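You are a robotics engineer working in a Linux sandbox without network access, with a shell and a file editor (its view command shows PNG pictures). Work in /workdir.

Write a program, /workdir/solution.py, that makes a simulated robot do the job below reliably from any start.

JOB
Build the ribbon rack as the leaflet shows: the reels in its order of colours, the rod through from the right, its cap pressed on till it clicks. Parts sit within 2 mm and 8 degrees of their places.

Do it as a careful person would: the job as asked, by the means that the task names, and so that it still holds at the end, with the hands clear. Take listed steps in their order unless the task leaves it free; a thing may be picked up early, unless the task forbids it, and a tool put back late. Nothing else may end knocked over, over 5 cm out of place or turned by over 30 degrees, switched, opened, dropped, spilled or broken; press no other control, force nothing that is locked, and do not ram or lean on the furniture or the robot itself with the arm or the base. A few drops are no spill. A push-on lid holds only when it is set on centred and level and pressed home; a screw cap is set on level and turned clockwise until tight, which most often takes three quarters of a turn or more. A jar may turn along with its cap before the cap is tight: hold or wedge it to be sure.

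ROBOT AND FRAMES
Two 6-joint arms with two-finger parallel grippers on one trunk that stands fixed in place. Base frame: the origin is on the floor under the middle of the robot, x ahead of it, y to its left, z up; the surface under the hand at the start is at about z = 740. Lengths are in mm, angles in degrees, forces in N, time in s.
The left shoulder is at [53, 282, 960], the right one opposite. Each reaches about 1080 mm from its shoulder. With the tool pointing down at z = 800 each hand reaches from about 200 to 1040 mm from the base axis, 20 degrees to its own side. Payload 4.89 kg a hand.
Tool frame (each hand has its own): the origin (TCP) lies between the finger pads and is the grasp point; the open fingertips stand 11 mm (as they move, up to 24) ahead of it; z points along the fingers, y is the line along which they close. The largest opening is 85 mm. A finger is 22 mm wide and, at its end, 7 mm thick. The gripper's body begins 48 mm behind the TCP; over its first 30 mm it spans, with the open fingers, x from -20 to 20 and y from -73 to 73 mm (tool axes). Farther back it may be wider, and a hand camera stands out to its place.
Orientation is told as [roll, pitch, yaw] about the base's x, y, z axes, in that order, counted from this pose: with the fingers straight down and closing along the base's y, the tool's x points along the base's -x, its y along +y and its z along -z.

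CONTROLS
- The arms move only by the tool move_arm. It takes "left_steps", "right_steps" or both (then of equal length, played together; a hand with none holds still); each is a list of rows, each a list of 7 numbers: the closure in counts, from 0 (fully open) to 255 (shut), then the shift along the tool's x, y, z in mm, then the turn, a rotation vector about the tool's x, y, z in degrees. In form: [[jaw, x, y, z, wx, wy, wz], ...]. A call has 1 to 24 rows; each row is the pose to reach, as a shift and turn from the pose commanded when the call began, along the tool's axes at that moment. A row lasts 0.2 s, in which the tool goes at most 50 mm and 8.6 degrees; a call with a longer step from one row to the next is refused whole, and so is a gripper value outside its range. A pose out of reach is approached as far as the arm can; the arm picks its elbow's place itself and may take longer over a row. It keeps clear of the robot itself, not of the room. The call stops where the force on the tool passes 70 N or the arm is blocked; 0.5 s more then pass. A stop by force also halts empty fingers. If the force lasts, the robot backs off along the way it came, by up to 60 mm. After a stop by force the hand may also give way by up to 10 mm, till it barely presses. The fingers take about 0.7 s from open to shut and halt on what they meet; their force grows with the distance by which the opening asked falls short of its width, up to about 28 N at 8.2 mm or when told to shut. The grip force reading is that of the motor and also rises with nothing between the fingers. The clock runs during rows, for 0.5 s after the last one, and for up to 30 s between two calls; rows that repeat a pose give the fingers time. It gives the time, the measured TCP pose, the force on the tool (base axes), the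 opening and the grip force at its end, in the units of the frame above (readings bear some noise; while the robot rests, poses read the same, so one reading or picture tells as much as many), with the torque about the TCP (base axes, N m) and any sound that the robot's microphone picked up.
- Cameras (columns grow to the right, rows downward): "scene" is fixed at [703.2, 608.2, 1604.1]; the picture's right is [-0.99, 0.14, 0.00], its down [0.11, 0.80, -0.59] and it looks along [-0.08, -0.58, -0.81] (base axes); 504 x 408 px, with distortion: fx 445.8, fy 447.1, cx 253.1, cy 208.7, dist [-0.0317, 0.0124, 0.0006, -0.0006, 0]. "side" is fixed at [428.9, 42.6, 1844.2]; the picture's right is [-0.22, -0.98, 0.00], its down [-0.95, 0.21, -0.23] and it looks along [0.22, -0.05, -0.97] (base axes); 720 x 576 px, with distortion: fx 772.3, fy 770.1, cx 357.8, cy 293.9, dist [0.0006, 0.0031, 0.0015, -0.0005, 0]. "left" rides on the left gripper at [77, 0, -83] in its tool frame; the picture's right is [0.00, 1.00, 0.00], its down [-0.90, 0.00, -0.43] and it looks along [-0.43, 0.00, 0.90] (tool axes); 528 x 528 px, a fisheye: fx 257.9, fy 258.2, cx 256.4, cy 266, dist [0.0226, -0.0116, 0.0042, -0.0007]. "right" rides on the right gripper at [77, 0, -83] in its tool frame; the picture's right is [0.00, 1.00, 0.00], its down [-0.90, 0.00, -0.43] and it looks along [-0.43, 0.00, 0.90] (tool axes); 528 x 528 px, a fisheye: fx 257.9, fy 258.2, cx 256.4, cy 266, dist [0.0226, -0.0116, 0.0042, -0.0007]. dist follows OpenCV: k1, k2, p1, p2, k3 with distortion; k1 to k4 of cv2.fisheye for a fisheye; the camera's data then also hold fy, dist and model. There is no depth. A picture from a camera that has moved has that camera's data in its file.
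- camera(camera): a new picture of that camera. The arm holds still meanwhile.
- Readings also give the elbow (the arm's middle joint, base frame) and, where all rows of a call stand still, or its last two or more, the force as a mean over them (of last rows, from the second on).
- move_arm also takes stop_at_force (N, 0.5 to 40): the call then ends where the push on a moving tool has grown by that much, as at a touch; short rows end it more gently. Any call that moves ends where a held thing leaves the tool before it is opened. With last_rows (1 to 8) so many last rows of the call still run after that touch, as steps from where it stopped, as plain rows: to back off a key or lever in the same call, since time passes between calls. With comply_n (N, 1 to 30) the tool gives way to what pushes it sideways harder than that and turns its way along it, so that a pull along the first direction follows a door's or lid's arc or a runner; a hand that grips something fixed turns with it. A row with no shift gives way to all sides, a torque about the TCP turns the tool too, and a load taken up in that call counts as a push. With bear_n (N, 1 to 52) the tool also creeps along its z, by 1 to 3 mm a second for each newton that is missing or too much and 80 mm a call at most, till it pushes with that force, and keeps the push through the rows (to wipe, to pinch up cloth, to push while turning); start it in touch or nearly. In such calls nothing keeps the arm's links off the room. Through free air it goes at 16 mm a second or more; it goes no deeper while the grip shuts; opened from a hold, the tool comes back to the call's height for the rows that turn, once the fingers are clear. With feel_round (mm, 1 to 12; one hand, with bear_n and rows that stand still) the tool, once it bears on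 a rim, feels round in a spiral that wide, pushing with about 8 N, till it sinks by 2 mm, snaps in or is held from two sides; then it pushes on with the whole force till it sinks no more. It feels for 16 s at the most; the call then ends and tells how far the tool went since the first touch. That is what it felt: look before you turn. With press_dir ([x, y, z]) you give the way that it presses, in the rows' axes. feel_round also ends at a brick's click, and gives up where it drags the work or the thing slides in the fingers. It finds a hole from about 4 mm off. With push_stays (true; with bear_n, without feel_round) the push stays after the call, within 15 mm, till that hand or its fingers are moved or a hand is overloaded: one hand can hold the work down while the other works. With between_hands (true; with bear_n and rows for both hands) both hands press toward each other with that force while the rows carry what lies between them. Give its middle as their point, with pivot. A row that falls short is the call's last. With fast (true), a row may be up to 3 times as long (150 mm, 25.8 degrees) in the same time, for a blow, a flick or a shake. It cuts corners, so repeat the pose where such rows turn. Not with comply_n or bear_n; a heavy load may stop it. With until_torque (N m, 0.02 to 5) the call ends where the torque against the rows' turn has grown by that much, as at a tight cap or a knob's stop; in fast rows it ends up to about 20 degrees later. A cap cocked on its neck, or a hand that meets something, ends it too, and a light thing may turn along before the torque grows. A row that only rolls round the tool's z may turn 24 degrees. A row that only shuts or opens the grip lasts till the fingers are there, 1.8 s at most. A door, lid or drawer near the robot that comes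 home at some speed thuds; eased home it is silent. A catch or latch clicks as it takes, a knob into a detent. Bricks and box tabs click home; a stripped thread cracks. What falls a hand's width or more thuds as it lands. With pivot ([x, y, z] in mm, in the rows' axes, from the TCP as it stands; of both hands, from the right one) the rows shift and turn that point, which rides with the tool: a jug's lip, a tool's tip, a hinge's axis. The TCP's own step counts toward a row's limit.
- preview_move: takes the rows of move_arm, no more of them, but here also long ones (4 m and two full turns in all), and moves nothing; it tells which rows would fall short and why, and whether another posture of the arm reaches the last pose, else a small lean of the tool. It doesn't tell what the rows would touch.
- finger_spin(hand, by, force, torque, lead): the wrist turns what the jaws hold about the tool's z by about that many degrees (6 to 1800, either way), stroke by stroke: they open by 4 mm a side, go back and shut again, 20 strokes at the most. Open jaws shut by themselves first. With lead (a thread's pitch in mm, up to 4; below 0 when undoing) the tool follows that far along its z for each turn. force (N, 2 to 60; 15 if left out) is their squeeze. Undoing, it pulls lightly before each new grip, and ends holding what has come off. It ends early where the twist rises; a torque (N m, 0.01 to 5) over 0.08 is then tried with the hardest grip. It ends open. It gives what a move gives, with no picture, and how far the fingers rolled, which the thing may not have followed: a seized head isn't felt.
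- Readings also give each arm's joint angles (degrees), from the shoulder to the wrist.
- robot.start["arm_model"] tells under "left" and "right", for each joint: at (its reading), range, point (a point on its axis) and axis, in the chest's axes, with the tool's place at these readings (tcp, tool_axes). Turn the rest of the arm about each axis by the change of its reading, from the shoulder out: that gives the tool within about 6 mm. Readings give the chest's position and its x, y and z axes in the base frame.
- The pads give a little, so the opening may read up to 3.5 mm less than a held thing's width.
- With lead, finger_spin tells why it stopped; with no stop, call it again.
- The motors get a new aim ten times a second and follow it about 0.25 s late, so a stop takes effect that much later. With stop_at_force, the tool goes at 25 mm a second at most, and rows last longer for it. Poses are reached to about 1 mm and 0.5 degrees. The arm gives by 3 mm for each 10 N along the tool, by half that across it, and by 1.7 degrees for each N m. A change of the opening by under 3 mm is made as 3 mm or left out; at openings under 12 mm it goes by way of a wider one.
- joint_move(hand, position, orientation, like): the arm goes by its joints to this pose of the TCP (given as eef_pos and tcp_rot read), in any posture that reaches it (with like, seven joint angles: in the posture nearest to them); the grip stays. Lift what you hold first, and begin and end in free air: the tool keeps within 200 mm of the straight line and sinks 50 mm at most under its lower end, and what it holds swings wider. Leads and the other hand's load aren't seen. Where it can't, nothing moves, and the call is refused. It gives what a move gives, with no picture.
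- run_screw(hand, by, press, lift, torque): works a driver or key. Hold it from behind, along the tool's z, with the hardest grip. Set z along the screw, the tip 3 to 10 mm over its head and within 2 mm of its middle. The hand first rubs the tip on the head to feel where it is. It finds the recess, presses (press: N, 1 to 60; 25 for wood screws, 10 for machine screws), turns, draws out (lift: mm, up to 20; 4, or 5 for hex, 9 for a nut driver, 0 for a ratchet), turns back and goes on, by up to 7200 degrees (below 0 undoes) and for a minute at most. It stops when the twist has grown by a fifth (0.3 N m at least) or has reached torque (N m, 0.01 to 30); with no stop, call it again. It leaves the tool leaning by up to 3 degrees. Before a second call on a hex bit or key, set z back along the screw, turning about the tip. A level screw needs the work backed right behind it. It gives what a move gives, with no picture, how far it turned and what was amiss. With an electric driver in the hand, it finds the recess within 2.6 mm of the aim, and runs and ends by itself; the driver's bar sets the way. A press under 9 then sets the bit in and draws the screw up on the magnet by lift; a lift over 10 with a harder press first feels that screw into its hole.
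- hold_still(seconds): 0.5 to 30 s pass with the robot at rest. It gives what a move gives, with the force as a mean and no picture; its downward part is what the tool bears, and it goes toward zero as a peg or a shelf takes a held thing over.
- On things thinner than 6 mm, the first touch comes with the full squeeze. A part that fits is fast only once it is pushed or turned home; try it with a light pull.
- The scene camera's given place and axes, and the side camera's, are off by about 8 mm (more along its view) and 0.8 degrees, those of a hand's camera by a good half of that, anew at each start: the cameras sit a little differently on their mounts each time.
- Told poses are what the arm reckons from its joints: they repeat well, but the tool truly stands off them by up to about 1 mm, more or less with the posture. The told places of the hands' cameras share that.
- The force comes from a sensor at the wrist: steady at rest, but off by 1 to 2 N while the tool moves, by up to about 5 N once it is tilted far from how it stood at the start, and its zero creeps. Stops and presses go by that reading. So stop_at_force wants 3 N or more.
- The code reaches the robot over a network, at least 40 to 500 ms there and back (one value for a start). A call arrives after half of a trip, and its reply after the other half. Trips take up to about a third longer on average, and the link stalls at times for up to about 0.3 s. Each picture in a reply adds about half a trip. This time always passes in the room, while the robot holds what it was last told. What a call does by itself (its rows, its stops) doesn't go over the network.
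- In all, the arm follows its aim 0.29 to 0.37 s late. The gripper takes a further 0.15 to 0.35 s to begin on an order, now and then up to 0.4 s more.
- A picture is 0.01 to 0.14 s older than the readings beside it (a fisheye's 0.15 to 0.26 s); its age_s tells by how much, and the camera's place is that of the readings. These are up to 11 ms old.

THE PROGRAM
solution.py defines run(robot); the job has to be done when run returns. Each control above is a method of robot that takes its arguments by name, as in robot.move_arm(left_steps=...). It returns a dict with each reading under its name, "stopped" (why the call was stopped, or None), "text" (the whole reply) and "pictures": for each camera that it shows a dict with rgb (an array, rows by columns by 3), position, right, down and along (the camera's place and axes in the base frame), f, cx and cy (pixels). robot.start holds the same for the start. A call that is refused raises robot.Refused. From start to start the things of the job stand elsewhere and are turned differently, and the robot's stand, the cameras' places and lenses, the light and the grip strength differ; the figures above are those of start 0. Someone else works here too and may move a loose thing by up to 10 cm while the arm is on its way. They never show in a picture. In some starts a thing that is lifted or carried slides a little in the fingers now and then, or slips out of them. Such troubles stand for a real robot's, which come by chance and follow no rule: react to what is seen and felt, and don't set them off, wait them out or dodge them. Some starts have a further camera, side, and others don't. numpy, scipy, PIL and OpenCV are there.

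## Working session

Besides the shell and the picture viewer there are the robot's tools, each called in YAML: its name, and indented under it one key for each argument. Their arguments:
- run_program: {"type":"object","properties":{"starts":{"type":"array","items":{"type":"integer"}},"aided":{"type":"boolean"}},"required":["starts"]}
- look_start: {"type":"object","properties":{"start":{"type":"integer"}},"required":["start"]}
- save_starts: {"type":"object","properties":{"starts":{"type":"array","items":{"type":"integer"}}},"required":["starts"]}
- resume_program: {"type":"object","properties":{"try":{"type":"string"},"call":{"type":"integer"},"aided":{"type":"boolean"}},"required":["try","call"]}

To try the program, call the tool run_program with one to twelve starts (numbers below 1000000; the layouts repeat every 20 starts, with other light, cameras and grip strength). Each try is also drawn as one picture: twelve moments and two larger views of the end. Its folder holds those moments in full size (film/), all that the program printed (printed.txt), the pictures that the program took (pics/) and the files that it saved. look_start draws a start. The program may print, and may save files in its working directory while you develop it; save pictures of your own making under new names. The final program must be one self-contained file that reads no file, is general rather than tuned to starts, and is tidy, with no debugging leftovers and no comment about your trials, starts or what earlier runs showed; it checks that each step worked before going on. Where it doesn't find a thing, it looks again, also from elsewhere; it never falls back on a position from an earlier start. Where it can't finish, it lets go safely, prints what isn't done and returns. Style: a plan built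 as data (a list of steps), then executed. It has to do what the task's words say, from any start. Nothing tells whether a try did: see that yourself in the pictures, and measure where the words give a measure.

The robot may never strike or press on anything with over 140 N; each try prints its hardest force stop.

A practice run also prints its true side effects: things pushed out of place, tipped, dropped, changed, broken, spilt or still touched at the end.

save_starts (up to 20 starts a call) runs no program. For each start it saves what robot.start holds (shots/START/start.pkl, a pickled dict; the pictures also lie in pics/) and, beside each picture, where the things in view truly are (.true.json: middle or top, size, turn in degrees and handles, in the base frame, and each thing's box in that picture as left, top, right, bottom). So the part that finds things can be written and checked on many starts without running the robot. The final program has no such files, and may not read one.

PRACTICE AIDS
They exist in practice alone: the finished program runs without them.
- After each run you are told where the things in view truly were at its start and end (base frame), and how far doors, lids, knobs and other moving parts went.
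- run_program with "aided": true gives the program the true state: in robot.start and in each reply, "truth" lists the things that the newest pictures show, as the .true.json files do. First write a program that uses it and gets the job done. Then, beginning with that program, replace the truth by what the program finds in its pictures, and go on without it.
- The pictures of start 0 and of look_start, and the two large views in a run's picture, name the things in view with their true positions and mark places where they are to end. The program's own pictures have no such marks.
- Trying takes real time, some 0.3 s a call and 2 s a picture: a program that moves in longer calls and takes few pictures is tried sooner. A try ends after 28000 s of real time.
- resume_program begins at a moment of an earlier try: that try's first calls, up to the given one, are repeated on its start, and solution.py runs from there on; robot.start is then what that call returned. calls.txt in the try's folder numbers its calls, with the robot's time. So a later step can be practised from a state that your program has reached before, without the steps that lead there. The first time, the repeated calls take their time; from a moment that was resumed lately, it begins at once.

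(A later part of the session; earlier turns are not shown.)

```bash
cd /workdir && cat src/30_vision.py src/40_arm.py
```

```text
# --------------------------------------------------------------------------
# Vision: fisheye views, fitting shapes to their edges, searching for parts
# --------------------------------------------------------------------------
CAMERA = pose((77, 0, -83)) @ turn(Y, -25.45) @ turn(Z, 90)
GAMMA = 2.2
SURE, LIKELY = 1.15, 0.9            # merits of a fit


def sample(image, pixels, how=cv2.INTER_LINEAR):
    """The image's values at an array of pixel positions; 0 outside."""
    flat = pixels.reshape(-1, 2).astype(np.float32)
    padded = np.pad(flat, ((0, -len(flat) % 512 + 512), (0, 0))).reshape(-1, 512, 2)
    values = cv2.remap(image, padded, None, how)
    return values.reshape(-1, *image.shape[2:])[:len(flat)].reshape(pixels.shape[:-1] + image.shape[2:])


def hue_of(tones):
    """Hue and depth of colours."""
    warm, green = tones[..., 0] - WHITE, 1.15 * tones[..., 1]
    return np.degrees(np.arctan2(green, warm)), np.hypot(warm, green)


class View:
    """One picture of a hand's camera."""

    def __init__(self, hand, picture):
        self.hand, self.rgb = hand, np.asarray(picture["rgb"])
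        axes = np.array([picture["right"], picture["down"], picture["along"]], float).T
        self.told = pose(hand.reading("eef_pos"), Rotation.from_matrix(axes).as_matrix() @ CAMERA[:3, :3].T)
        self.focal = np.array([picture["f"], picture["fy"]])
        self.centre = np.array([picture["cx"], picture["cy"]])
        self.lens = np.asarray(picture["dist"], float)
        self.opening = round(hand.width)
        self.linear = cv2.GaussianBlur((self.rgb / np.float32(255)) ** GAMMA, (0, 0), 0.6)
        self.fields = {}

    @property
    def tool(self):
        return shifted(self.told, self.hand.offset)

    @property
    def frame(self):
        return self.tool @ CAMERA @ self.hand.mount

    @property
    def eye(self):
        return self.frame[:3, 3]

    def project(self, points, frame=None):
        local = place(inverse(self.frame if frame is None else frame), points)
        radius = np.hypot(local[..., 0], local[..., 1]) + 1e-9
        angle = np.arctan2(radius, local[..., 2])
        bent = angle * np.polyval(np.r_[self.lens[::-1], 1], np.minimum(angle, 1.5) ** 2)
        return local[..., :2] * (bent / radius)[..., None] * self.focal + self.centre

    def cover(self, shape, at, grown=0):
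        """A mask of the pixels that a shape takes up."""
        mask = np.zeros(self.rgb.shape[:2], np.uint8)
        share = np.linspace(0, 1, 5)[:, None, None]
        for hull in shape.hulls:
            ends = np.roll(hull, 1, 0), np.roll(hull, len(hull) // 2, 0)
            points = np.vstack([hull + share * (end - hull) for end in ends]).reshape(-1, 3)
            pixels = self.project(place(at, points)).round().astype(np.int32)
            if norm(pixels - self.centre, axis=1).min() < 300:
                cv2.fillConvexPoly(mask, cv2.convexHull(pixels), 1)
        return cv2.dilate(mask, np.ones((2 * grown + 1,) * 2, np.uint8)) > 0

    def open(self):
        """1 where the picture shows the room rather than the fingers or the lens's rim."""
        rows, columns = np.indices(self.rgb.shape[:2])
        inside = np.hypot(columns - self.centre[0], rows - self.centre[1]) < 255
        inside[:6] = inside[-6:] = inside[:, :6] = inside[:, -6:] = False
        fingers = self.cover(gripper_shape(self.opening, False), self.tool, 5)
        return (inside & ~fingers).astype(np.float32)

    def tones(self):
        """Log colour of each pixel against the table's."""
        red, green, blue = np.log(255 * self.linear ** (1 / GAMMA) + 4).transpose(2, 0, 1)
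        tones = np.dstack([red - blue, green - (red + blue) / 2, (red + green + blue) / 3])
        seen = tones[::3, ::3][self.open[::3, ::3] > 0]
        seen = seen[(np.abs(seen[:, 1]) < 0.1) & (seen[:, 2] > 3.7)]
        bluish = seen[seen[:, 0] <= min(np.percentile(seen[:, 0], 8) + 0.2, -0.06)]
        return tones - (np.median(bluish, 0) if len(bluish) > 200 else np.float32([-WHITE, 0, 5]))

    def tints(self):
        """The picture without its light and shade, so that highlights leave no edges."""
        return self.linear - self.linear.mean(2, keepdims=True) + np.float32(0.15)

    def likeness(self, paint):
        """0 to 1 for each pixel: how well it suits the paint."""
        if paint in RIBBONS:
            hue, depth = hue_of(self.tones)
            return np.clip(np.minimum(2 - np.abs(wrap(hue - RIBBONS[paint])) / 10, 10 * depth - 0.5), 0, 1)
        low, high = np.float32(PAINTS[paint]).T
        inside = np.minimum(self.tones - low, high - self.tones) / np.float32([0.1, 0.05, 0.2])
        return np.clip(0.5 + inside.min(2), 0, 1)

    def edge_field(self, blur):
        """Strength times doubled direction of the picture's edges."""
        if blur not in self.fields:
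            picture = 40 * np.log(255 * self.linear ** (1 / GAMMA) + 25)
            gx, gy = (cv2.Sobel(picture, cv2.CV_32F, *order) / 8 for order in ((1, 0), (0, 1)))
            doubled = np.dstack([(gx * gx - gy * gy).sum(2), 2 * (gx * gy).sum(2)])
            doubled *= (self.open / (np.hypot(doubled[..., 0], doubled[..., 1]) + 2.5))[..., None]
            self.fields[blur] = cv2.GaussianBlur(doubled, (0, 0), blur) * np.float32(0.75 + blur / 4)
        return self.fields[blur]

    def shown(self, shape, at, others):
        """Indices of a shape's edge samples that nothing hides here."""
        index = shape.outline(place(inverse(at), self.eye))
        pixels = self.project(place(at, shape.points[index]))
        index = index[(norm(pixels - self.centre, axis=1) < 245) & (pixels.min(1) > 8)]
        fingers = gripper_shape(self.opening, False), self.tool, 1.5
        for other, where, grown in [fingers] + [(*entry, 0.2) for entry in others]:
            back = inverse(where)
            points = place(back @ at, shape.points[index])
            index = index[~other.hides(points, place(back, self.eye), grown)]
        return index

    def nearest_edges(self, pixels, normals, span, shiny):
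        """Offset and strength of the best edge along each normal."""
        steps = np.arange(-span - 1, span + 1.01, 0.5)
        along = normals[:, ::-1] * (1, -1)
        line = pixels[:, None] + steps[:, None] * normals[:, None]
        lines = line + np.array([-1, 0, 1])[:, None, None, None] * along[:, None]
        profile = sample(self.linear, lines, cv2.INTER_CUBIC).mean(0)
        if shiny.any():
            profile[shiny] = sample(self.tints, lines[:, shiny], cv2.INTER_CUBIC).mean(0)
        seen = 255 * np.maximum(profile, 0) ** (1 / GAMMA)
        slope, strength = (norm(p[:, 2:] - p[:, :-2], axis=2) for p in (profile, seen))
        peaks = (slope[:, 1:-1] >= slope[:, :-2]) & (slope[:, 1:-1] >= slope[:, 2:])
        merit = strength[:, 1:-1] * peaks * np.exp(-(steps[2:-2] / span) ** 2)
        rows, best = np.arange(len(pixels)), merit.argmax(1) + 1
        before, top, after = (slope[rows, best + k] for k in (-1, 0, 1))
        offset = steps[best + 1] + (before - after) / (4 * (before - 2 * top + after) - 1e-9)
        contrast = strength[rows, best] * 150 / (seen[rows, best + 1].mean(1) + 50)
        return np.clip(offset, -span, span), contrast * (merit.max(1) > 0)


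@dataclass
class Guess:
    """A shape's pose, with its leeway in mm and degrees along the given axes."""
    shape: Shape
    pose: np.ndarray
    leeway: np.ndarray
    axes: np.ndarray = field(default_factory=lambda: np.eye(3))
    pivot: np.ndarray = None
    quality: float = 0.0
    support: int = 0
    merit: float = 0.0

    def __post_init__(self):
        if self.pivot is None:
            self.pivot = place(self.pose, self.shape.middle)

    @property
    def likely(self):
        return self.merit > LIKELY or (self.quality > 0.52 and self.support > 60)


def fit(views, guesses, others=(), spans=(5, 3, 2, 1.5)):
    """Moves the guesses till their edges lie on the pictures' edges."""
    first_view = 6 * len(guesses)
    leeway = [g.leeway for g in guesses] + [np.full(3 * len(views), 0.3 if len(views) > 1 else 1e-3)]
    prior = np.concatenate(leeway) ** -2.0
    total = np.zeros(len(prior))
    for span in spans:
        blocks = []
        for (v, view), (k, guess) in itertools.product(enumerate(views), enumerate(guesses)):
            hiders = list(others) + [(g.shape, g.pose) for g in guesses if g is not guess]
            index = view.shown(guess.shape, guess.pose, hiders)
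            if not len(index):
                continue
            own = slice(first_view + 3 * v, first_view + 3 * v + 3)
            frame = shifted(view.frame, total[own])
            points = place(guess.pose, guess.shape.points[index])
            pixels = view.project(points, frame)
            slopes = np.stack([view.project(points + 0.01 * e, frame) - pixels for e in np.eye(3)], 2) * 100
            along = np.einsum("nij,nj->ni", slopes, guess.shape.tangents[index] @ guess.pose[:3, :3].T)
            normals = unit(along[:, ::-1] * (1, -1))
            offset, contrast = view.nearest_edges(pixels, normals, span, guess.shape.shiny[index])
            pull = np.einsum("ni,nij->nj", normals, slopes)
            rows = np.zeros((len(index), len(prior)))
            rows[:, 6 * k:6 * k + 3] = pull @ guess.axes
            rows[:, 6 * k + 3:6 * k + 6] = np.radians(np.cross(points - guess.pivot, pull)) @ guess.axes
            rows[:, own] = -pull
            trust = np.clip((contrast - 3) / 12, 0, 1) * np.clip(norm(along, axis=1), 0, 1)
            blocks.append((rows, offset, trust, contrast, np.full(len(index), k)))
        if not blocks:
            return
        rows, offset, trust, contrast, owner = (np.concatenate(column) for column in zip(*blocks))
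        step = np.zeros(len(prior))
        for scale in np.geomspace(span / 2, span / 5, 6):
            weight = trust / (1 + ((offset - rows @ step) / scale) ** 2) ** 2 / 0.5 ** 2
            system = rows.T @ (rows * weight[:, None]) + np.diag(prior)
            step = np.linalg.solve(system, rows.T @ (weight * offset) - prior * total)
        total += step
        matched = (np.abs(offset - rows @ step) < 0.7) & (contrast > 5)
        for k, guess in enumerate(guesses):
            shift, spin = step[6 * k:6 * k + 6].reshape(2, 3) @ guess.axes.T
            guess.pose = pose(guess.pivot + shift, rotation(spin)) @ shifted(guess.pose, -guess.pivot)
            guess.pivot = guess.pivot + shift
            guess.support = int(matched[owner == k].sum())
            guess.quality = guess.support / max(np.sum(owner == k), 20)


class TableMap:
    """Pictures laid flat on a level plane: rows along x, columns along y."""
    CELL, ORIGIN, SIZE = 2.0, np.array([100.0, -860.0]), (560, 860)

    @classmethod
    def of(cls, views, images, height):
        cells = np.indices(cls.SIZE).transpose(1, 2, 0) * cls.CELL + cls.ORIGIN
        points = np.dstack([cells, np.full(cls.SIZE, TABLE + height)])
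        total, weights = 0, 1e-3
        for view, image in zip(views, images):
            pixels = view.project(points)
            weight = sample(view.open, pixels) * (300 / norm(points - view.eye, axis=2)) ** 6
            total, weights = total + weight * sample(image, pixels), weights + weight
        return (total / weights).astype(np.float32)

    @classmethod
    def area(cls, x0, x1, y0, y1):
        mask = np.zeros(cls.SIZE, bool)
        (r0, c0), (r1, c1) = np.maximum((np.array([[x0, y0], [x1, y1]]) - cls.ORIGIN) / cls.CELL, 0).astype(int)
        mask[r0:r1, c0:c1] = True
        return mask

    @classmethod
    def cells(cls, points):
        """Column and row under each point."""
        return ((points[..., :2] - cls.ORIGIN) / cls.CELL)[..., ::-1].round()

    @classmethod
    def widened(cls, values, mm):
        size = 2 * int(mm / cls.CELL) + 1
        return cv2.dilate(values, cv2.getStructuringElement(cv2.MORPH_ELLIPSE, (size, size)))

    @classmethod
    def mean(cls, values, length, width):
        size = int(width / cls.CELL) | 1, int(length / cls.CELL) | 1
        return cv2.boxFilter(values, -1, size, borderType=cv2.BORDER_CONSTANT)

    @classmethod
    def peaks(cls, values, count, apart, least=-np.inf):
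        values, found = values.copy(), []
        while len(found) < count and values.max() > least:
            row, column = np.unravel_index(values.argmax(), values.shape)
            found.append(np.array([row, column]) * cls.CELL + cls.ORIGIN)
            cv2.circle(values, (int(column), int(row)), int(apart / cls.CELL), -1e9, -1)
        return found


class Search:
    """Looks for one thing in some views, where the known things don't explain them."""

    def __init__(self, thing, views, known):
        self.kind, self.views = thing.kind, views
        self.others = [(t.shape, t.pose) for t in known]
        self.chance = np.random.default_rng(1)
        self.evidence, self.novel = [], []
        for view in views:
            taken = np.zeros(view.open.shape, bool)
            lines = np.ones(view.open.shape, np.float32)
            for other in known:
                taken |= view.cover(other.shape, other.pose, 2)
                index = other.shape.outline(place(inverse(other.pose), view.eye))
                for pixel in view.project(place(other.pose, other.shape.points[index])):
                    cv2.circle(lines, tuple(int(round(c)) for c in pixel), 3, 0.35, -1)
            foreign = 1 - view.likeness("table")
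            painted = view.likeness(thing.paint) if thing.paint else foreign
            suits = np.where(taken, 0.5 * painted - 0.3, 1.4 * foreign + 0.6 * painted - 1) * view.open
            self.evidence.append(cv2.GaussianBlur(suits, (0, 0), 1.5))
            self.novel.append(lines[..., None])
        stride = len(self.kind.shape.points) // 700 + 1
        self.some = self.chance.permutation(len(self.kind.shape.points))[::stride]

    def spots(self, area, count):
        """The likeliest places within an area of the table map."""
        filling = self.kind.filling
        size = np.sort(np.ptp(filling, axis=0))
        height = min(place(rest, filling)[:, 2].mean() for rest in self.kind.rests)
        votes = TableMap.of(self.views, [np.maximum(e, 0) for e in self.evidence], height)
        votes = TableMap.mean(votes * area, size[1], size[1])
        return TableMap.peaks(votes, count, max(size[1], 30), 0.06)

    def score(self, poses, blur, chosen):
        shape, some = self.kind.shape, self.some
        axes, origins = poses[:, :3, :3], poses[:, :3, 3]
        total, seen = np.zeros(len(poses)), np.zeros(len(poses))
        for v in chosen:
            view = self.views[v]
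            pixels = view.project(self.kind.filling @ axes.transpose(0, 2, 1) + origins[:, None])
            seen += sample(view.open, pixels).mean(1)
            total += 0.5 * sample(self.evidence[v], pixels).mean(1)
            eyes = np.einsum("nij,ni->nj", axes, view.eye - origins)
            f1, f2 = (eyes @ n[some].T - np.sum(n[some] * shape.points[some], 1) for n in (shape.n1, shape.n2))
            owner, index = np.nonzero(np.where(shape.sharp[some], np.maximum(f1, f2) > 15, f1 * f2 < 0))
            points = np.einsum("nij,nj->ni", axes[owner], shape.points[some[index]]) + origins[owner]
            pixels = view.project(points)
            ahead = points + np.einsum("nij,nj->ni", axes[owner], shape.tangents[some[index]])
            dx, dy = unit(view.project(ahead) - pixels).T
            edges = sample(view.edge_field(blur) * self.novel[v], pixels)
            agreement = edges[:, 0] * (dy * dy - dx * dx) - edges[:, 1] * 2 * dx * dy
            total += np.bincount(owner, agreement, len(poses)) / (np.bincount(owner, None, len(poses)) + 5)
        return total / np.maximum(seen, 0.8 * len(chosen))

    def hue_error(self, at, paint):
        """By how many degrees the thing's deepest colours differ from a ribbon's."""
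        views = [self.views[v] for v in self.best_views(at[:3, 3], 3)]
        tones = [v.tones[cv2.erode(np.uint8(v.cover(self.kind.shape, at)), np.ones((3, 3))) * v.open > 0] for v in views]
        tones = np.vstack(tones + [np.zeros((1, 3))])
        depth = hue_of(tones)[1]
        return abs(wrap(hue_of(np.median(tones[depth >= np.percentile(depth, 70)], 0))[0] - RIBBONS[paint]))

    def jitter(self, poses, mm, degrees, leeway, axes=np.eye(3)):
        """Poses shifted and turned at random, along those axes that have leeway."""
        shift, spin = (self.chance.normal(0, size, (len(poses), 3)) * (free > 2) @ axes.T
                       for size, free in ((mm, leeway[:3]), (degrees, leeway[3:])))
        centre = self.kind.filling.mean(0)
        out = poses.copy()
        out[:, :3, :3] = Rotation.from_rotvec(spin, degrees=True).as_matrix() @ poses[:, :3, :3]
        out[:, :3, 3] += shift + (poses[:, :3, :3] - out[:, :3, :3]) @ centre
        return out

    def best_views(self, point, count):
        ring = point + np.c_[arc(30, step=45), np.zeros(8)]
        merit = [sample(v.open, v.project(ring)).mean() ** 2 / norm(v.eye - point) for v in self.views]
        return [v for v in np.argsort(merit)[::-1][:count] if merit[v] >= 0.5 * max(merit)]

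    def at(self, spot, rests):
        """The best fit near a spot: in one of the rests, or in any pose if there are none."""
        centre = self.kind.filling.mean(0)
        spread = np.ptp(self.kind.filling, axis=0).max() / 7 + 2
        chosen = self.best_views(np.r_[spot, TABLE + 20], 3)
        if rests:
            seeds = [on_table(*spot, yaw) @ shifted(rest, -place(rest, centre) * (1, 1, 0))
                     for rest in rests for yaw in range(0, 360, 3)]
            return self.climb(self.jitter(np.array(seeds * 6), spread, 2, RESTING), chosen, spread, 8, 20, RESTING)
        seeds = np.tile(pose(np.r_[spot, TABLE + 40] - centre), (5000, 1, 1))
        return self.climb(self.jitter(seeds, np.array([spread, spread, 22]), 300, LOOSE), chosen, spread, 20, 20, LOOSE)

    def near(self, at, mm, degrees, leeway, axes=np.eye(3)):
        """The best fit close to a pose."""
        seeds = self.jitter(np.tile(at, (500, 1, 1)), mm, min(degrees, 200 / self.kind.shape.radius), leeway, axes)
        guess = self.climb(seeds, range(len(self.views)), mm / 2, 4, 4, leeway, axes, at)
        guess.pose = rolled_like(guess.pose, at) if self.kind.round else guess.pose
        return guess

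    def below(self, at):
        """The best fit of a thing that has dropped from a pose without tumbling."""
        height = place(at, self.kind.shape.corners)[:, 2].min() - TABLE
        seeds = np.array([shifted(at, (up - height) * Z) for up in self.chance.uniform(0, 45, 1500)])
        chosen = self.best_views(np.r_[at[:2, 3], TABLE + 20], 3)
        return self.climb(self.jitter(seeds, np.array([10, 10, 0]), 8, LOOSE), chosen, 6, 8, 8, LOOSE)

    def climb(self, seeds, chosen, spread, count, apart, leeway, axes=np.eye(3), expected=None):
        """Improves the best few of some poses by trial, then by fitting."""
        shape = self.kind.shape
        scores = np.concatenate([self.score(part, 3, chosen) for part in np.array_split(seeds, len(seeds) // 500)])
        climbers, marks = [], shape.middle + np.array([[0, 0, 0], [40, 0, 0], [0, 0, 40 * (not self.kind.round)]])
        for seed in seeds[np.argsort(-scores)]:
            if all(norm(place(seed, marks) - place(c, marks), axis=1).max() > apart for c in climbers):
                climbers.append(seed)
            if len(climbers) == count:
                break
        climbers = np.array(climbers)
        for mm in np.geomspace(spread, 0.5, int(np.log(2 * spread) * np.sum(leeway > 2) / 1.5) + 2):
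            trials = self.jitter(np.repeat(climbers, 30, 0), mm, np.degrees(mm / shape.radius), leeway, axes)
            trials[::30] = climbers
            scores = self.score(trials, 3 if mm > 2 else 1, chosen).reshape(-1, 30)
            climbers = trials.reshape(-1, 30, 4, 4)[np.arange(len(climbers)), scores.argmax(1)]
        starts = [*climbers[np.argsort(-scores.max(1))[:3]]] + ([] if expected is None else [expected])
        guesses = [Guess(shape, start, leeway, axes) for start in starts]
        for guess in guesses:
            fit([self.views[v] for v in chosen], [guess], self.others, (4, 3, 2, 1.5))
            guess.merit = self.score(guess.pose[None], 1, chosen)[0] + guess.quality
        return max(guesses, key=lambda g: g.merit - (0 if expected is None else gap(g.pose, expected)[0] / 60))


def calibrate(hands, views, base, known):
    """Fits the cameras' mountings and the hands' offsets to views of the base; gives the base's pose."""
    corners = BASE.shape.corners[::5]
    found = [Search(base, [view], known).near(base.pose, 5, 1, LOOSE) for view in views]
    sightings = [(view, view.project(place(guess.pose, corners)))
                 for view, guess in zip(views, found) if guess.quality > 0.55]
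    leeway = np.r_[20, 20, 5, np.tile([5, 5, 5, 0.5, 0.5, 0.5, 0.6, 0.6, 0.6], len(hands))]

    def adopt(values):
        for hand, own in zip(hands, values[3:].reshape(-1, 9)):
            hand.mount, hand.offset = nudged(pose(), own[:6]), own[6:]
        return on_table(*(base.pose[:2, 3] + values[:2]), heading(base.pose) + values[2])

    def misfit(values):
        points = place(adopt(values), corners)
        errors = [(view.project(points) - pixels).ravel() / np.sqrt(len(corners) / 8) for view, pixels in sightings]
        return np.concatenate(errors + [0.4 * values / leeway])

    result = least_squares(misfit, np.zeros(len(leeway)), loss="soft_l1", f_scale=0.4)
    return adopt(result.x)


def find_table(views):
    """Middle of the table top, and middle of the leaflet's foot."""
    blue = TableMap.of(views, [2 * v.likeness("table") - 1 for v in views], 0)
    paper = TableMap.of(views, [2 * v.likeness("paper") - 1 for v in views], 0)
    middle, = TableMap.peaks(TableMap.mean(blue, 800, 1200), 1, 0)
    strip = TableMap.mean(paper - blue, 20, 420)
    rise = np.roll(strip, -5, 0) - np.roll(strip, 5, 0)
    foot, = TableMap.peaks(rise * TableMap.area(middle[0], middle[0] + 330, middle[1] - 300, middle[1] + 300), 1, 0)
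    return middle, foot


# --------------------------------------------------------------------------
# Arms
# --------------------------------------------------------------------------
DOWN = np.diag([-1.0, 1.0, -1.0])
MIRROR = np.diag([1.0, -1.0, 1.0, 1.0])
FOOT = np.array([60.0, -420.0, 960.0])          # of the right arm; the left one is its mirror image
UPPER_ARM, FOREARM, WRIST_SIDE, WRIST_LINK, HAND_LENGTH = 425.0, 392.0, 134.0, 100.0, 242.0
LINK_RADIUS = 62.0
BOWL = np.array([-Z] + [(*(r * p), -np.sqrt(1 - r * r)) for r in (0.6, 0.95) for p in arc(1, step=45)])
SHUT = 255


class Link:
    """The robot's controls and its newest readings."""

    def __init__(self, robot):
        self.robot, self.readings = robot, dict(robot.start)
        self.clicks = 0

    def call(self, control, **arguments):
        reply = getattr(self.robot, control)(**arguments)
        self.readings.update(reply)
        self.clicks += "click" in reply["text"].partition("heard")[2]
        return reply


@dataclass
class Posture:
    roll: float                     # the last joint's angle
    strain: float                   # grows toward the limits of reach; 1 at the limit
    joints: np.ndarray              # points along the forearm and the wrist


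def wrist_axes(at, z):
    """For the right arm: the wrist's middle, the arm's sideways axis and the wrist link's direction."""
    wrist = at - HAND_LENGTH * z
    x, y, _ = wrist - FOOT
    swing = np.arctan2(y, x) - np.arcsin(min(1.0, WRIST_SIDE / np.hypot(x, y)))
    side = np.array([-np.sin(swing), np.cos(swing), 0])
    return wrist, side, unit(np.cross(z, side))


def spaced(start, goals, mm):
    """The way through some poses in steps that suit a row."""
    path = []
    for goal in goals:
        distance, angle = gap(start, goal)
        count = int(max(distance / mm, angle / 6.8, 0.001) + 0.9999)
        path += [between(start, goal, (i + 1) / count) for i in range(count)]
        start = goal
    return path


class Hand:
    def __init__(self, link, side):
        self.link, self.side = link, side
        self.mount, self.offset = pose(), np.zeros(3)
        self.jaw = 0
        self.load = None            # the thing in the fingers
        self.held = None            # its pose in the tool's frame
        self.backing = False        # it stands behind the rod's knob

    def reading(self, name):
        return self.link.readings[f"{self.side}_{name}"]

    @property
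    def tool(self):
        axes = Rotation.from_euler("xyz", self.reading("tcp_rot"), degrees=True).as_matrix() @ DOWN
        return pose(self.reading("eef_pos") + self.offset, axes)

    @property
    def width(self):
        return self.reading("width")

    @property
    def busy(self):
        return self.backing or self.load is not None

    @property
    def shape(self):
        return gripper_shape(round(85 * (1 - self.jaw / SHUT) if self.load is None else self.width))

    def sided(self, tool):
        """Turns a pose of the right hand into this hand's, and back."""
        return MIRROR @ tool @ MIRROR if self.side == "left" else tool

    def posture(self, tool):
        tool = self.sided(tool)
        x, z = tool[:3, 0], tool[:3, 2]
        wrist, side, link = wrist_axes(tool[:3, 3], z)
        end = wrist - WRIST_LINK * link - WRIST_SIDE * side
        span = min(norm(end - FOOT), UPPER_ARM + FOREARM)
        along = (UPPER_ARM ** 2 - FOREARM ** 2 + span ** 2) / (2 * span)
        toward = unit(end - FOOT)
        elbow = FOOT + along * toward + np.sqrt(max(UPPER_ARM ** 2 - along ** 2, 0)) * np.cross(toward, side)
        roll = np.degrees(np.arctan2(np.cross(x, link) @ z, -link @ x))
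        strain = max(abs(roll) / 168, (norm(end - FOOT) - 400) / 400, 250 / span, abs(z @ side) / 0.96,
                     260 / norm((wrist - FOOT)[:2]))
        joints = np.array([wrist + 50 * z, wrist, wrist - WRIST_LINK * link, end, (2 * end + elbow) / 3])
        return Posture(roll, strain, joints * self.sided(pose((1, 1, 1)))[:3, 3])

    def sweep(self, start, goal):
        """Poses on the straight way between two, turning as the wrist can."""
        first, last = self.posture(start).roll, self.posture(goal).roll
        start, goal = self.sided(start), self.sided(goal)
        distance, angle = gap(start, goal)
        path = []
        for share in np.linspace(0, 1, int(max(distance / 14, abs(last - first) / 2.1, angle / 2.1)) + 2):
            at, z = (start[:3, k] + share * (goal[:3, k] - start[:3, k]) for k in (3, 2))
            z = unit(z)
            x = rotation(z * (first + share * (last - first))) @ -wrist_axes(at, z)[2]
            path.append(self.sided(pose(at, np.array([x, np.cross(z, x), z]).T)))

    def rows(self, path):
        """As many of the path's first poses as one call takes."""
        back = inverse(self.tool)
        steps = itertools.takewhile(lambda step: gap(step, pose())[1] < 120, (back @ p for p in path[:24]))
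        return [[self.jaw, *map(float, step[:3, 3]), *map(float, rotation_vector(step))] for step in steps]

    def move(self, *goals, mm=45, guard=None):
        """Goes straight through some poses. Tells whether a touch or a jam ended that early."""
        path = [*goals, goals[-1], goals[-1]]
        options = {"stop_at_force": guard} if guard else {}
        for _ in range(20):
            path = spaced(self.tool, path, mm)
            rows = self.rows(path)
            stopped = self.link.call("move_arm", **{f"{self.side}_steps": rows}, **options)["stopped"]
            if self.load:
                self.load.pose = self.tool @ self.held
            self.check_load()
            path = path[len(rows):]
            if stopped or len(path) < 2:
                return bool(stopped)
        return True

    def check_load(self):
        thing = self.load
        if thing and self.width < thing.kind.width - 4.5:
            self.load = thing.leeway = None
            raise Setback(f"the {thing.name} has left the {self.side} hand")

    def set_jaw(self, opening):
        self.jaw = int(np.clip(SHUT * (1 - opening / 85), 0, SHUT))

    def fingers(self, opening):
        self.set_jaw(opening)
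        self.link.call("move_arm", **{f"{self.side}_steps": [[self.jaw, 0, 0, 0, 0, 0, 0]] * 2})

    def look(self):
        view = View(self, self.link.call("camera", camera=self.side)["pictures"][self.side])
        self.check_load()
        return view
```

```bash
cd /workdir && cat src/50_bench.py src/60_grips.py src/70_handling.py
```

```text
# --------------------------------------------------------------------------
# The bench: what stands where, and how the hands get about and look at it
# --------------------------------------------------------------------------
PARKED = pose((420, -520, 1020), DOWN)
HEADROOM = 12.0


class Bench:
    def __init__(self, robot):
        link = Link(robot)
        self.left, self.right = self.hands = Hand(link, "left"), Hand(link, "right")
        things = [Thing("leaflet", ROOM), Thing("base", BASE, "wood"), Thing("holder", HOLDER),
                  Thing("stand", STAND), Thing("rod", ROD, "dark"), Thing("cap", CAP, "dark"),
                  Thing("ruler", RULER, "brass")]
        things += [Thing(f"{side} cheek", CHEEK, "dark") for side in ("left", "right")]
        things += [Thing(f"divider {n}", DIVIDER, "pale") for n in range(1, 7)]
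        things += [Thing(f"{colour} reel", REEL, colour) for colour in RIBBONS]
        self.things = {thing.name: thing for thing in things}
        self.base, self.room = self.things["base"], self.things["leaflet"]
        self.table = None           # x and y ranges of the table top
        self.done = set()           # titles of the steps that are done

    def known(self, *without):
        placed = (t for t in self.things.values() if t.pose is not None and t not in without)
        return [t for t in placed if t.leeway is not None or t is self.base]

    def riders(self, thing):
        """The parts that go with a thing: for the base, those that sit in it."""
        return [t for t in self.things.values() if t.seat is not None and thing is self.base]

    def searcher(self, thing, views):
        whole, riders = thing, self.riders(thing)
        if riders:
            shape = Shape().add(thing.shape, pose())
            for part in riders:
                shape.add(part.shape, part.seat)
            whole = Thing("rack", Kind(shape.done(), thing.kind.rests), thing.paint)
        return Search(whole, views, self.known(thing, *riders))

    def other(self, hand):
        return self.right if hand is self.left else self.left

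    def note(self, thing, at, leeway=RESTING):
        """Records where a thing is; what sits in the base goes with the base."""
        thing.pose, thing.leeway = at, leeway
        for part in self.riders(thing):
            part.pose = at @ part.seat

    def lose(self, thing):
        thing.leeway = thing.seat = None
        self.done.discard(thing.name)

    # ---- room to move ----

    def skyline(self, *without):
        """How high things stand on the table map, each made wider by the headroom."""
        heights = np.zeros(TableMap.SIZE, np.float32)
        hulls = [place(t.pose, hull) for t in self.known(*without) for hull in t.shape.hulls]
        for hull in sorted(hulls, key=lambda h: h[:, 2].max()):
            if hull[:, 2].max() < TABLE + 300:
                outline = cv2.convexHull(TableMap.cells(hull).astype(np.int32))
                cv2.fillConvexPoly(heights, outline, float(hull[:, 2].max() - TABLE))
        return TableMap.widened(heights, HEADROOM)

    def arm_room(self, hand, tool, skyline):
        """Clearance of the arm behind a tool pose; below 0 where it does not reach."""
        posture = hand.posture(tool)
        if posture.strain > 1:
            return -1.0
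        under = posture.joints[:, None] + LINK_RADIUS * BOWL
        over = under[..., 2] - TABLE - sample(skyline, TableMap.cells(under), cv2.INTER_NEAREST)
        beside = ROOM.shape.distance(place(inverse(self.room.pose), posture.joints)) - LINK_RADIUS
        return min(over.min(), beside.min()) - 8

    def clearance(self, shape, poses, *without):
        """Least distance of a shape at some poses from the known things, up to 12 mm."""
        margins = {thing: 8 * (thing is self.room) for thing in self.known(*without)}
        return min([12] + [clearance(shape, poses, t.shape, t.pose, 12 + m) - m for t, m in margins.items()])

    def travel(self, hand, goal):
        """Goes to a pose, as high over the table as the things on the way demand."""
        if not self.other(hand).busy:
            self.park(self.other(hand))
        self.cross(hand, goal)

    def park(self, hand):
        if gap(hand.tool, hand.sided(PARKED))[0] > 20:
            self.cross(hand, hand.sided(PARKED))

    def cross(self, hand, goal):
        skyline = self.skyline(hand.load)
        points = hand.shape.points[::2]
        if hand.load:
            points = np.vstack([points, place(hand.held, hand.load.shape.points)])
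        for _ in range(3):
            path = hand.sweep(hand.tool, goal)
            needs = []
            for tool in path:
                arm = hand.posture(tool).joints[:, None] + LINK_RADIUS * BOWL
                body = np.vstack([place(tool, points), arm.reshape(-1, 3)])
                ground = TABLE + sample(skyline, TableMap.cells(body), cv2.INTER_NEAREST)
                needs.append(max(0, (ground + HEADROOM - body[:, 2]).max()))
            needs = maximum_filter1d(needs, 7)
            lifts = np.minimum(np.maximum.accumulate(needs), np.maximum.accumulate(needs[::-1])[::-1])
            way = [shifted(tool, lift * Z) for tool, lift in zip(path, lifts)]
            hand.move(*way[:-1:3], way[-1], goal, mm=45)
            distance, angle = gap(hand.tool, goal)
            if distance < 3 and angle < 1.5:
                return
        raise Setback(f"the {hand.side} hand did not get where it was sent")

    # ---- looking ----

    def viewpoint(self, hand, target, distance, yaw, slant):
        """The free pose nearest to one whose camera looks at a point along yaw, slanted from straight down."""
        skyline, options = self.skyline(), []
        for turned, leaned, farther in itertools.product(range(-180, 180, 15), (0, 12, -12, 25, 40), (0, 50)):
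            tool = turn(Z, yaw + turned) @ turn(Y, 25 - slant - leaned) @ pose(axes=DOWN)
            tool = shifted(tool, target - place(tool @ CAMERA, (0, -0.1 * distance, distance + farther)))
            options.append((abs(turned) + 2 * abs(leaned) + farther, tool))
        shape, other = gripper_shape(85), self.other(hand)
        bulky = [(ROOM.shape, self.room.pose)] + [(other.shape, other.tool)] * other.busy
        for _, tool in sorted(options, key=lambda option: option[0]):
            points = place(tool, shape.points)
            over = points[:, 2] - TABLE - sample(skyline, TableMap.cells(points), cv2.INTER_NEAREST)
            if (over.min() > 15 and self.arm_room(hand, tool, skyline) > 10
                    and all(clearance(shape, [tool], *obstacle, 30) >= 30 for obstacle in bulky)):
                return tool
        raise Setback(f"the {hand.side} hand finds no place to look from")

    def look_at(self, hand, target, distance, yaw, slant):
        hand.set_jaw(85)
        self.travel(hand, self.viewpoint(hand, np.asarray(target, float), distance, yaw, slant))
        return hand.look()

    def overview(self, height=975):
        """Pictures of the whole table."""
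        views = []
        for hand, ys in ((self.right, (-180, -460)), (self.left, (100, 380))):
            hand.set_jaw(85)
            for x, y in ((500, ys[0]), (760, ys[0]), (760, ys[1]), (500, ys[1])):
                tool = pose((x, y, height), DOWN)
                if self.room.leeway is None:
                    hand.move(tool)
                else:
                    self.travel(hand, tool)
                views.append(hand.look())
            hand.move(hand.sided(PARKED))
        return views

    def sight(self, thing, views, mm=4, degrees=3):
        """Updates a thing's pose from some views; it counts as lost if they do not show it."""
        guess = self.searcher(thing, views).near(thing.pose, mm, degrees, thing.leeway)
        if not guess.likely:
            self.lose(thing)
            raise Setback(f"the {thing.name} is not where it was")
        self.note(thing, guess.pose, thing.leeway)

    def shows_at(self, thing, views, seat):
        """Tells whether the views show a thing at a place in the rack, and if so notes it there."""
        guess = Guess(thing.shape, self.base.pose @ seat, SEATED, self.base.pose[:3, :3])
        fit(views, [guess], [(t.shape, t.pose) for t in self.known(thing)], (4, 3, 2, 1.5))
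        if guess.quality > 0.55:
            self.note(thing, guess.pose, LOOSE)
        return guess.quality > 0.55

    def shows_held(self, hand, views):
        """Tells whether the views show the hand's load, and if so notes how it lies in the fingers."""
        thing = hand.load
        guess = self.searcher(thing, views).near(thing.pose, 4, 6, PINCHED, hand.tool[:3, :3])
        if guess.likely:
            thing.pose, hand.held = guess.pose, inverse(hand.tool) @ guess.pose
        return guess.likely

    def measure(self, hand, views):
        """Finds the held part and the base in the same pictures."""
        if not self.shows_held(hand, views):
            raise Setback(f"the {hand.load.name} does not show in the fingers")
        self.sight(self.base, views, 2, 1)

    def search(self, thing, views, rests, around=None):
        """Fits of a thing at the likeliest spots, the best first."""
        area = TableMap.area(*self.table)
        if around is not None:
            area &= TableMap.area(*np.repeat(around[:2], 2) + (-150, 150, -150, 150))
        search = self.searcher(thing, views)
        spots = search.spots(area, 16 if thing.paint is None else 5 if rests else 3)
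        guesses = [search.at(spot, rests) for spot in spots + ([] if around is None else [around[:2]])]
        if around is not None and rests and thing is not self.base:
            guesses += [search.near(thing.pose, 4, 4, LOOSE), search.below(thing.pose)]
        for guess in guesses:
            guess.merit -= self.doubt(thing, guess, search)
        return sorted(guesses, key=lambda guess: -guess.merit)

    def doubt(self, thing, guess, search):
        """What speaks against a fit: a wrong hue, or a place that the table or another thing takes up."""
        sunk = TABLE - place(guess.pose, thing.shape.corners)[:, 2].min()
        holders = [self.base, self.things["holder"]] if thing.kind in (CHEEK, DIVIDER) else []
        overlap = -self.clearance(thing.shape, [guess.pose], thing, self.room, *self.riders(thing), *holders)
        hue = search.hue_error(guess.pose, thing.paint) if thing.paint in RIBBONS else 0
        return max(0, sunk - 2) / 4 + max(0, overlap - 3) / 4 + max(0, hue - 16) / 15

    def find(self, thing):
        """Looks for a lost thing: where it was last seen, then from elsewhere, then all over the table."""
        views, around = [], None if thing.pose is None else thing.middle
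        for look in range(3 if around is None else 0, 4):
            if look < 3:
                hand = self.left if around[1] > 0 else self.right
                yaw = (0, 90, -90)[look] * (-1 if hand is self.left else 1)
                views.append(self.look_at(hand, (*around[:2], TABLE + 20), 240, yaw, 15 if look else 5))
            else:
                views, around = views + self.overview(950), None
            for rests in (thing.kind.rests, None) if look and thing is not self.base else (thing.kind.rests,):
                for guess in self.search(thing, views, rests, around)[:1]:
                    if guess.merit > (SURE + 0.3 if look == 0 else SURE):
                        return self.note(thing, guess.pose, guess.leeway)
        raise Setback(f"the {thing.name} is nowhere to be seen")


# --------------------------------------------------------------------------
# Choosing a grip that suits both where a part lies and where it is to go
# --------------------------------------------------------------------------
STEEPEST = 66.0                     # greatest tilt of the tool
LOOK_FROM = 50.0                    # height over a grip from which the part is looked at


@dataclass
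class Grip:
    hand: Hand
    tool: np.ndarray                # the tool's pose in the part's frame
    start: np.ndarray               # the part's pose now, rolled to suit if it is round
    goal: np.ndarray                # the part's pose where it is to go
    short: float                    # how far short of the goal the fingers have to let go
    cost: float


def tilt(tools):
    return np.degrees(np.arccos(np.clip(-tools[..., 2, 2], -1, 1)))


def open_for(kind):
    return min(85, int(kind.width) + 18)


def let_go(kind):
    return int(kind.width) + 6


def holds_of(kind):
    """Tool poses in the part's frame, and how far down its list of holds each one is."""
    tools, ranks = [], []
    middle, angles = AXIS_Y if kind is BASE else 0, np.arange(0, 360, 3.75)
    for (rank, (x, z, bite)), angle, flip in itertools.product(enumerate(kind.holds), angles, kind.flips):
        tools.append(pose((x, middle, z)) @ turn(Y, angle) @ turn(Z, flip) @ pose((0, 0, bite - fingertip(kind.width))))
        ranks.append(rank)
    return np.array(tools), np.array(ranks)


def pad_contact(kind, tool):
    """Length of the patch over which the pads bear on the part."""
    x0, x1, z0, z1 = kind.face
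    x, z = np.meshgrid(np.arange(x0, x1 + 0.1, 0.5), np.arange(z0, z1 + 0.1, 0.5))
    local = place(inverse(tool), np.c_[x.ravel(), 0 * x.ravel(), z.ravel()])
    tip = fingertip(kind.width)
    under = local[(np.abs(local[:, 0]) < 10.5) & (local[:, 2] < tip - 0.5) & (local[:, 2] > tip - 36)]
    return norm(np.ptp(under, axis=0)) if len(under) else 0.0


def tightness(room, least):
    return np.inf if room < least else 0.04 * max(0, 7 - room) ** 2


def choose_grip(bench, thing, goals, way, hands=None):
    """The cheapest grip that brings a thing to one of some poses from the given direction, or None."""
    kind, skyline = thing.kind, bench.skyline(thing)
    holds, ranks = holds_of(kind)
    starts = np.array([thing.pose @ turn(X, roll) for roll in range(0, 360 if kind.round else 1, 15)])
    goals = np.array(goals)
    picking, placing = (tilt(poses[:, None] @ holds) for poses in (starts, goals))
    costs = ((picking[:, None] / 30) ** 2 + (placing[None] / 30) ** 2 + 0.4 * ranks
             + np.where((picking[:, None] > STEEPEST) | (placing[None] > STEEPEST), np.inf, 0))
    shut = gripper_shape(int(kind.width))

    @functools.lru_cache(maxsize=None)
    def raised(s, h):
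        """The hold, lifted clear of the table."""
        tool = starts[s] @ holds[h]
        lift = max(0, TABLE + 1.2 - place(tool, shut.corners)[:, 2].min())
        if kind.round and picking[s, h] > 45 and abs(thing.pose[2, 0]) > 0.9:
            lift = max(lift, 0.2 * np.ptp(kind.face[:2]))
        return tuple(np.round(starts[s][2, :3] * lift, 1))

    @functools.lru_cache(maxsize=None)
    def contact_cost(h, lift):
        hold = shifted(holds[h], lift)
        length = pad_contact(kind, hold)
        fouled = min(clearance(gripper_shape(o), [hold], kind.shape, pose()) for o in (let_go(kind), open_for(kind)))
        return np.inf if length < 5 or fouled < 0.8 else (8 / length) ** 2

    @functools.lru_cache(maxsize=None)
    def pick_cost(s, h):
        tool = starts[s] @ shifted(holds[h], raised(s, h))
        if any(gap(tool, old)[0] < 6 and gap(tool, old)[1] < 12 for old in thing.spurned):
            return np.inf
        column = [shifted(tool, up * Z) for up in (0, 12, 28, LOOK_FROM)]
        return tightness(bench.clearance(gripper_shape(open_for(kind)), column, thing), 1.0)

    @functools.lru_cache(maxsize=None)
    def place_cost(g, h, lift):
        tool = goals[g] @ shifted(holds[h], lift)

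        def room_to_let_go(short):
            at = shifted(tool, short * unit(way))
            room = bench.clearance(gripper_shape(let_go(kind)), [at], thing)
            fits = place(at, shut.corners)[:, 2].min() > TABLE + 0.5 and room > (1.5 if kind.short < 20 else 5)
            return room * fits

        if not room_to_let_go(kind.short):
            return np.inf, 0
        short = next(short for short in np.linspace(0, kind.short, 12) if room_to_let_go(short))
        rest = [shifted(tool, share * way) for share in (0.3, 0.6, 1) if share * norm(way) > short]
        room = min(room_to_let_go(short), bench.clearance(shut, rest, thing))
        return tightness(room, 0.8) + 1.5 * short / kind.short, short

    @functools.lru_cache(maxsize=None)
    def arm_cost(hand, at_goal, index, h, lift):
        tool = (goals if at_goal else starts)[index] @ shifted(holds[h], lift)
        ends = tool, shifted(tool, way if at_goal else LOOK_FROM * Z)
        if min(bench.arm_room(hand, end, skyline) for end in ends) < 0:
            return np.inf
        return max(hand.posture(end).strain for end in ends) ** 6 + max(0, hand.sided(tool)[1, 3]) / 200

    best = Grip(None, None, None, None, 0, 40.0)
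    for s, g, h in zip(*np.unravel_index(np.argsort(costs, axis=None), costs.shape)):
        if costs[s, g, h] >= best.cost:
            break
        lift = raised(s, h)
        for hand in hands or bench.hands:
            cost = costs[s, g, h] + contact_cost(h, lift)
            for extra in (lambda: arm_cost(hand, True, g, h, lift), lambda: place_cost(g, h, lift)[0],
                          lambda: arm_cost(hand, False, s, h, lift), lambda: pick_cost(s, h)):
                cost += extra() if cost < best.cost else 0
            if cost < best.cost:
                hold = shifted(holds[h], lift)
                cost += abs(hand.posture(starts[s] @ hold).roll - hand.posture(goals[g] @ hold).roll) / 300
            if cost < best.cost:
                best = Grip(hand, hold, starts[s], goals[g], place_cost(g, h, lift)[1], cost)
    return best if best.hand else None


# --------------------------------------------------------------------------
# Taking parts up, setting them down and letting them into their seats
# --------------------------------------------------------------------------
GUARD = 6.0                         # N at which a careful move stops
NUDGES = 0.6 * np.array([(0, 0), (0, 0), (1, 0), (-1, 0), (0, 1), (0, -1), (1, 1), (-1, -1), (1, -1), (-1, 1)])


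def close_by(A, B, mm, degrees):
    distance, angle = gap(A, B)
    return distance < mm and angle < degrees


def off_the_table(tool, kind):
    lowest = place(tool, gripper_shape(int(kind.width)).corners)[:, 2].min()
    return shifted(tool, max(0, TABLE + 1.2 - lowest) * Z)


def take(bench, thing, goals, way, hands=None):
    """Picks a thing up with a grip that suits one of the goals. Gives the grip, or None if there is none."""
    kind = thing.kind
    for _ in range(4):
        grip = choose_grip(bench, thing, goals, way, hands)
        if grip is None:
            return None
        hand, thing.pose = grip.hand, grip.start
        hand.set_jaw(open_for(kind))
        thing.spurned.append(grip.start @ grip.tool)
        bench.travel(hand, shifted(grip.start @ grip.tool, LOOK_FROM * Z))
        thing.spurned.pop()
        bench.sight(thing, [hand.look()])
        if not close_by(thing.pose, grip.start, 4, 5):
            continue
        tool = off_the_table(thing.pose @ grip.tool, kind)
        touched = hand.move(shifted(tool, 0.8 * LOOK_FROM * Z), tool, mm=5, guard=GUARD)
        bench.sight(thing, [hand.look()])
        tool = off_the_table(thing.pose @ grip.tool, kind)
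        if not close_by(hand.tool, tool, 1.5, 3) and close_by(hand.tool, tool, 5, 6):
            touched = hand.move(tool, mm=2.5, guard=GUARD)
        if close_by(hand.tool, tool, 2.5, 4):
            hand.fingers(0)
            if -4 < hand.width - kind.width < 2.5:
                hand.load, hand.held = thing, inverse(hand.tool) @ thing.pose
                hand.held[1, 3] = inverse(grip.tool)[1, 3]
                thing.seat, thing.spurned = None, []
                return grip
            hand.fingers(open_for(kind))
            touched = True
        if touched:
            thing.spurned.append(tool)
        hand.move(shifted(hand.tool, LOOK_FROM * Z))
    raise Setback(f"the {thing.name} could not be gripped")


def release(bench, hand, leeway):
    """Lets go, lifts the hand clear and looks where the part has stayed."""
    thing, hand.load = hand.load, None
    thing.leeway = leeway
    hand.fingers(let_go(thing.kind))
    hand.move(shifted(hand.tool, 12 * Z), shifted(hand.tool, 60 * Z), mm=20)
    return hand.look()


def free_spots(bench, thing, wish, margin=45):
    """Places within both hands' reach with room for a thing and a hand round it, the nearest first."""
    free = np.uint8((bench.skyline(thing) == 0) & TableMap.area(*bench.table))
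    room = cv2.distanceTransform(free, cv2.DIST_L2, 5) * TableMap.CELL
    spots = np.array(list(itertools.product(range(420, 760, 20), range(-260, 261, 20))), float)
    lack = np.maximum(0, thing.shape.radius + margin - sample(room, TableMap.cells(spots)))
    return spots[np.argsort(norm(spots - wish[:2], axis=1) + 12 * lack)]


def resting_poses(kind, spot, rests):
    yaws = range(0, 360, 30) if kind.shape.radius < 60 else (90, -90)
    return [on_table(*spot, yaw) @ shifted(rest, -place(rest, kind.shape.middle) * (1, 1, 0))
            for rest in rests for yaw in yaws]


def set_down(bench, hand, goal):
    """Puts what the hand holds on the table."""
    thing = hand.load
    bench.travel(hand, shifted(goal @ inverse(hand.held), 18 * Z))
    if thing is not bench.base:
        bench.shows_held(hand, [hand.look()])
    tool = off_the_table(goal @ inverse(hand.held), thing.kind)
    hand.move(shifted(tool, 8 * Z), tool, mm=3, guard=GUARD)
    thing.pose = goal
    bench.sight(thing, [release(bench, hand, RESTING)])


def table_rests(kind):
    return kind.rests[1:] if kind is ROD else kind.rests


def put_away(bench, hand):
    """Puts what the hand holds on a free place, in a way that its grip allows."""
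    thing, skyline = hand.load, bench.skyline(hand.load)
    for spot in free_spots(bench, thing, thing.middle)[:40:4]:
        goals = resting_poses(thing.kind, spot, table_rests(thing.kind))
        if thing.kind.round:
            goals = [goal @ turn(X, roll) for goal in goals for roll in range(0, 360, 30)]
        for goal in sorted(goals, key=lambda goal: gap(goal, thing.pose)[1] + 3 * tilt(goal @ inverse(hand.held))):
            tool = goal @ inverse(hand.held)
            if (tilt(tool) < STEEPEST and off_the_table(tool, thing.kind)[2, 3] - tool[2, 3] < 12
                    and bench.arm_room(hand, tool, skyline) > 0 and bench.clearance(hand.shape, [tool], thing) > 5):
                return set_down(bench, hand, goal)
    raise Setback(f"there is no place to put the {thing.name} down")


def move_aside(bench, thing):
    """Lays a thing where it is easier to get at."""
    for spot in free_spots(bench, thing, np.array([540, 40]))[:12:4]:
        grip = take(bench, thing, resting_poses(thing.kind, spot, table_rests(thing.kind)), 18 * Z)
        if grip:
            return set_down(bench, grip.hand, grip.goal)
    thing.leeway, thing.spurned = None, []
    raise Setback(f"no hand can get at the {thing.name}")


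def seat_error(bench, thing, seat):
    """Shift along the rack's axes, and angle, by which a thing is off its seat."""
    now, kind = inverse(bench.base.pose) @ thing.pose, thing.kind
    ways = [now, now @ HALF_TURN] if kind.reversible else [now]
    angle = min(gap(rolled_like(way, seat) if kind.round else way, seat)[1] for way in ways)
    return place(now, kind.shape.middle) - place(seat, kind.shape.middle), angle


def sits(bench, thing, seat, play=(0, 0, 0)):
    shift, angle = seat_error(bench, thing, seat)
    return norm(np.maximum(np.abs(shift) - play, 0)) < 1.8 and angle < 7


def fetch(bench, thing, seat, hands=None):
    """Takes a thing so that it can go to its seat; the grip's goal is given in the rack's frame."""
    kind = thing.kind
    for _ in range(3):
        rack = bench.base.pose
        goals = [rack @ seat @ turn(X, lean) @ way for lean in kind.leans
                 for way in ([pose(), HALF_TURN] if kind.reversible else [pose()])]
        grip = take(bench, thing, goals, rack[:3, :3] @ kind.approach, hands)
        if grip:
            grip.goal = inverse(rack) @ grip.goal
            return grip
        move_aside(bench, thing)
    raise Setback(f"no grip brings the {thing.name} to its seat")


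def tool_at(bench, grip, shift):
    """The tool's pose with the held part shifted off its seat along the rack's axes."""
    return bench.base.pose @ shifted(grip.goal, shift) @ inverse(grip.hand.held)


def line_up(bench, grip, shift, pictures=None):
    """Measures part and base and corrects the hand, till the part stands at a shift from its seat."""
    for _ in range(4):
        bench.measure(grip.hand, pictures() if pictures else [grip.hand.look()])
        tool = tool_at(bench, grip, shift)
        settled = close_by(grip.hand.tool, tool, 2, 1.2)
        if close_by(grip.hand.tool, tool, 12, 15):
            grip.hand.move(tool, mm=20)
        else:
            bench.travel(grip.hand, tool)
        if settled:
            return
    raise Setback(f"the {grip.hand.load.name} does not keep still in the fingers")


def let_in(bench, grip):
    """Lowers the held part into its seat; after a touch on the way it lifts and lines up anew."""
    hand, thing = grip.hand, grip.hand.load
    above = np.array(thing.kind.approach, float)
    bench.travel(hand, tool_at(bench, grip, above))
    for nudge in NUDGES:
        line_up(bench, grip, above + (*nudge, 0))
        depths = np.r_[above[2]:14:-5, 14:grip.short:-2.5, grip.short]
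        hand.move(*(tool_at(bench, grip, (*nudge, depth)) for depth in depths[1:]), mm=5.1, guard=GUARD)
        left = seat_error(bench, thing, grip.goal)[0][2]
        if left < thing.kind.short + 1:
            return
        hand.move(shifted(hand.tool, (above[2] - left) * Z), mm=15)
    raise Setback(f"the {thing.name} does not go into its seat")
```

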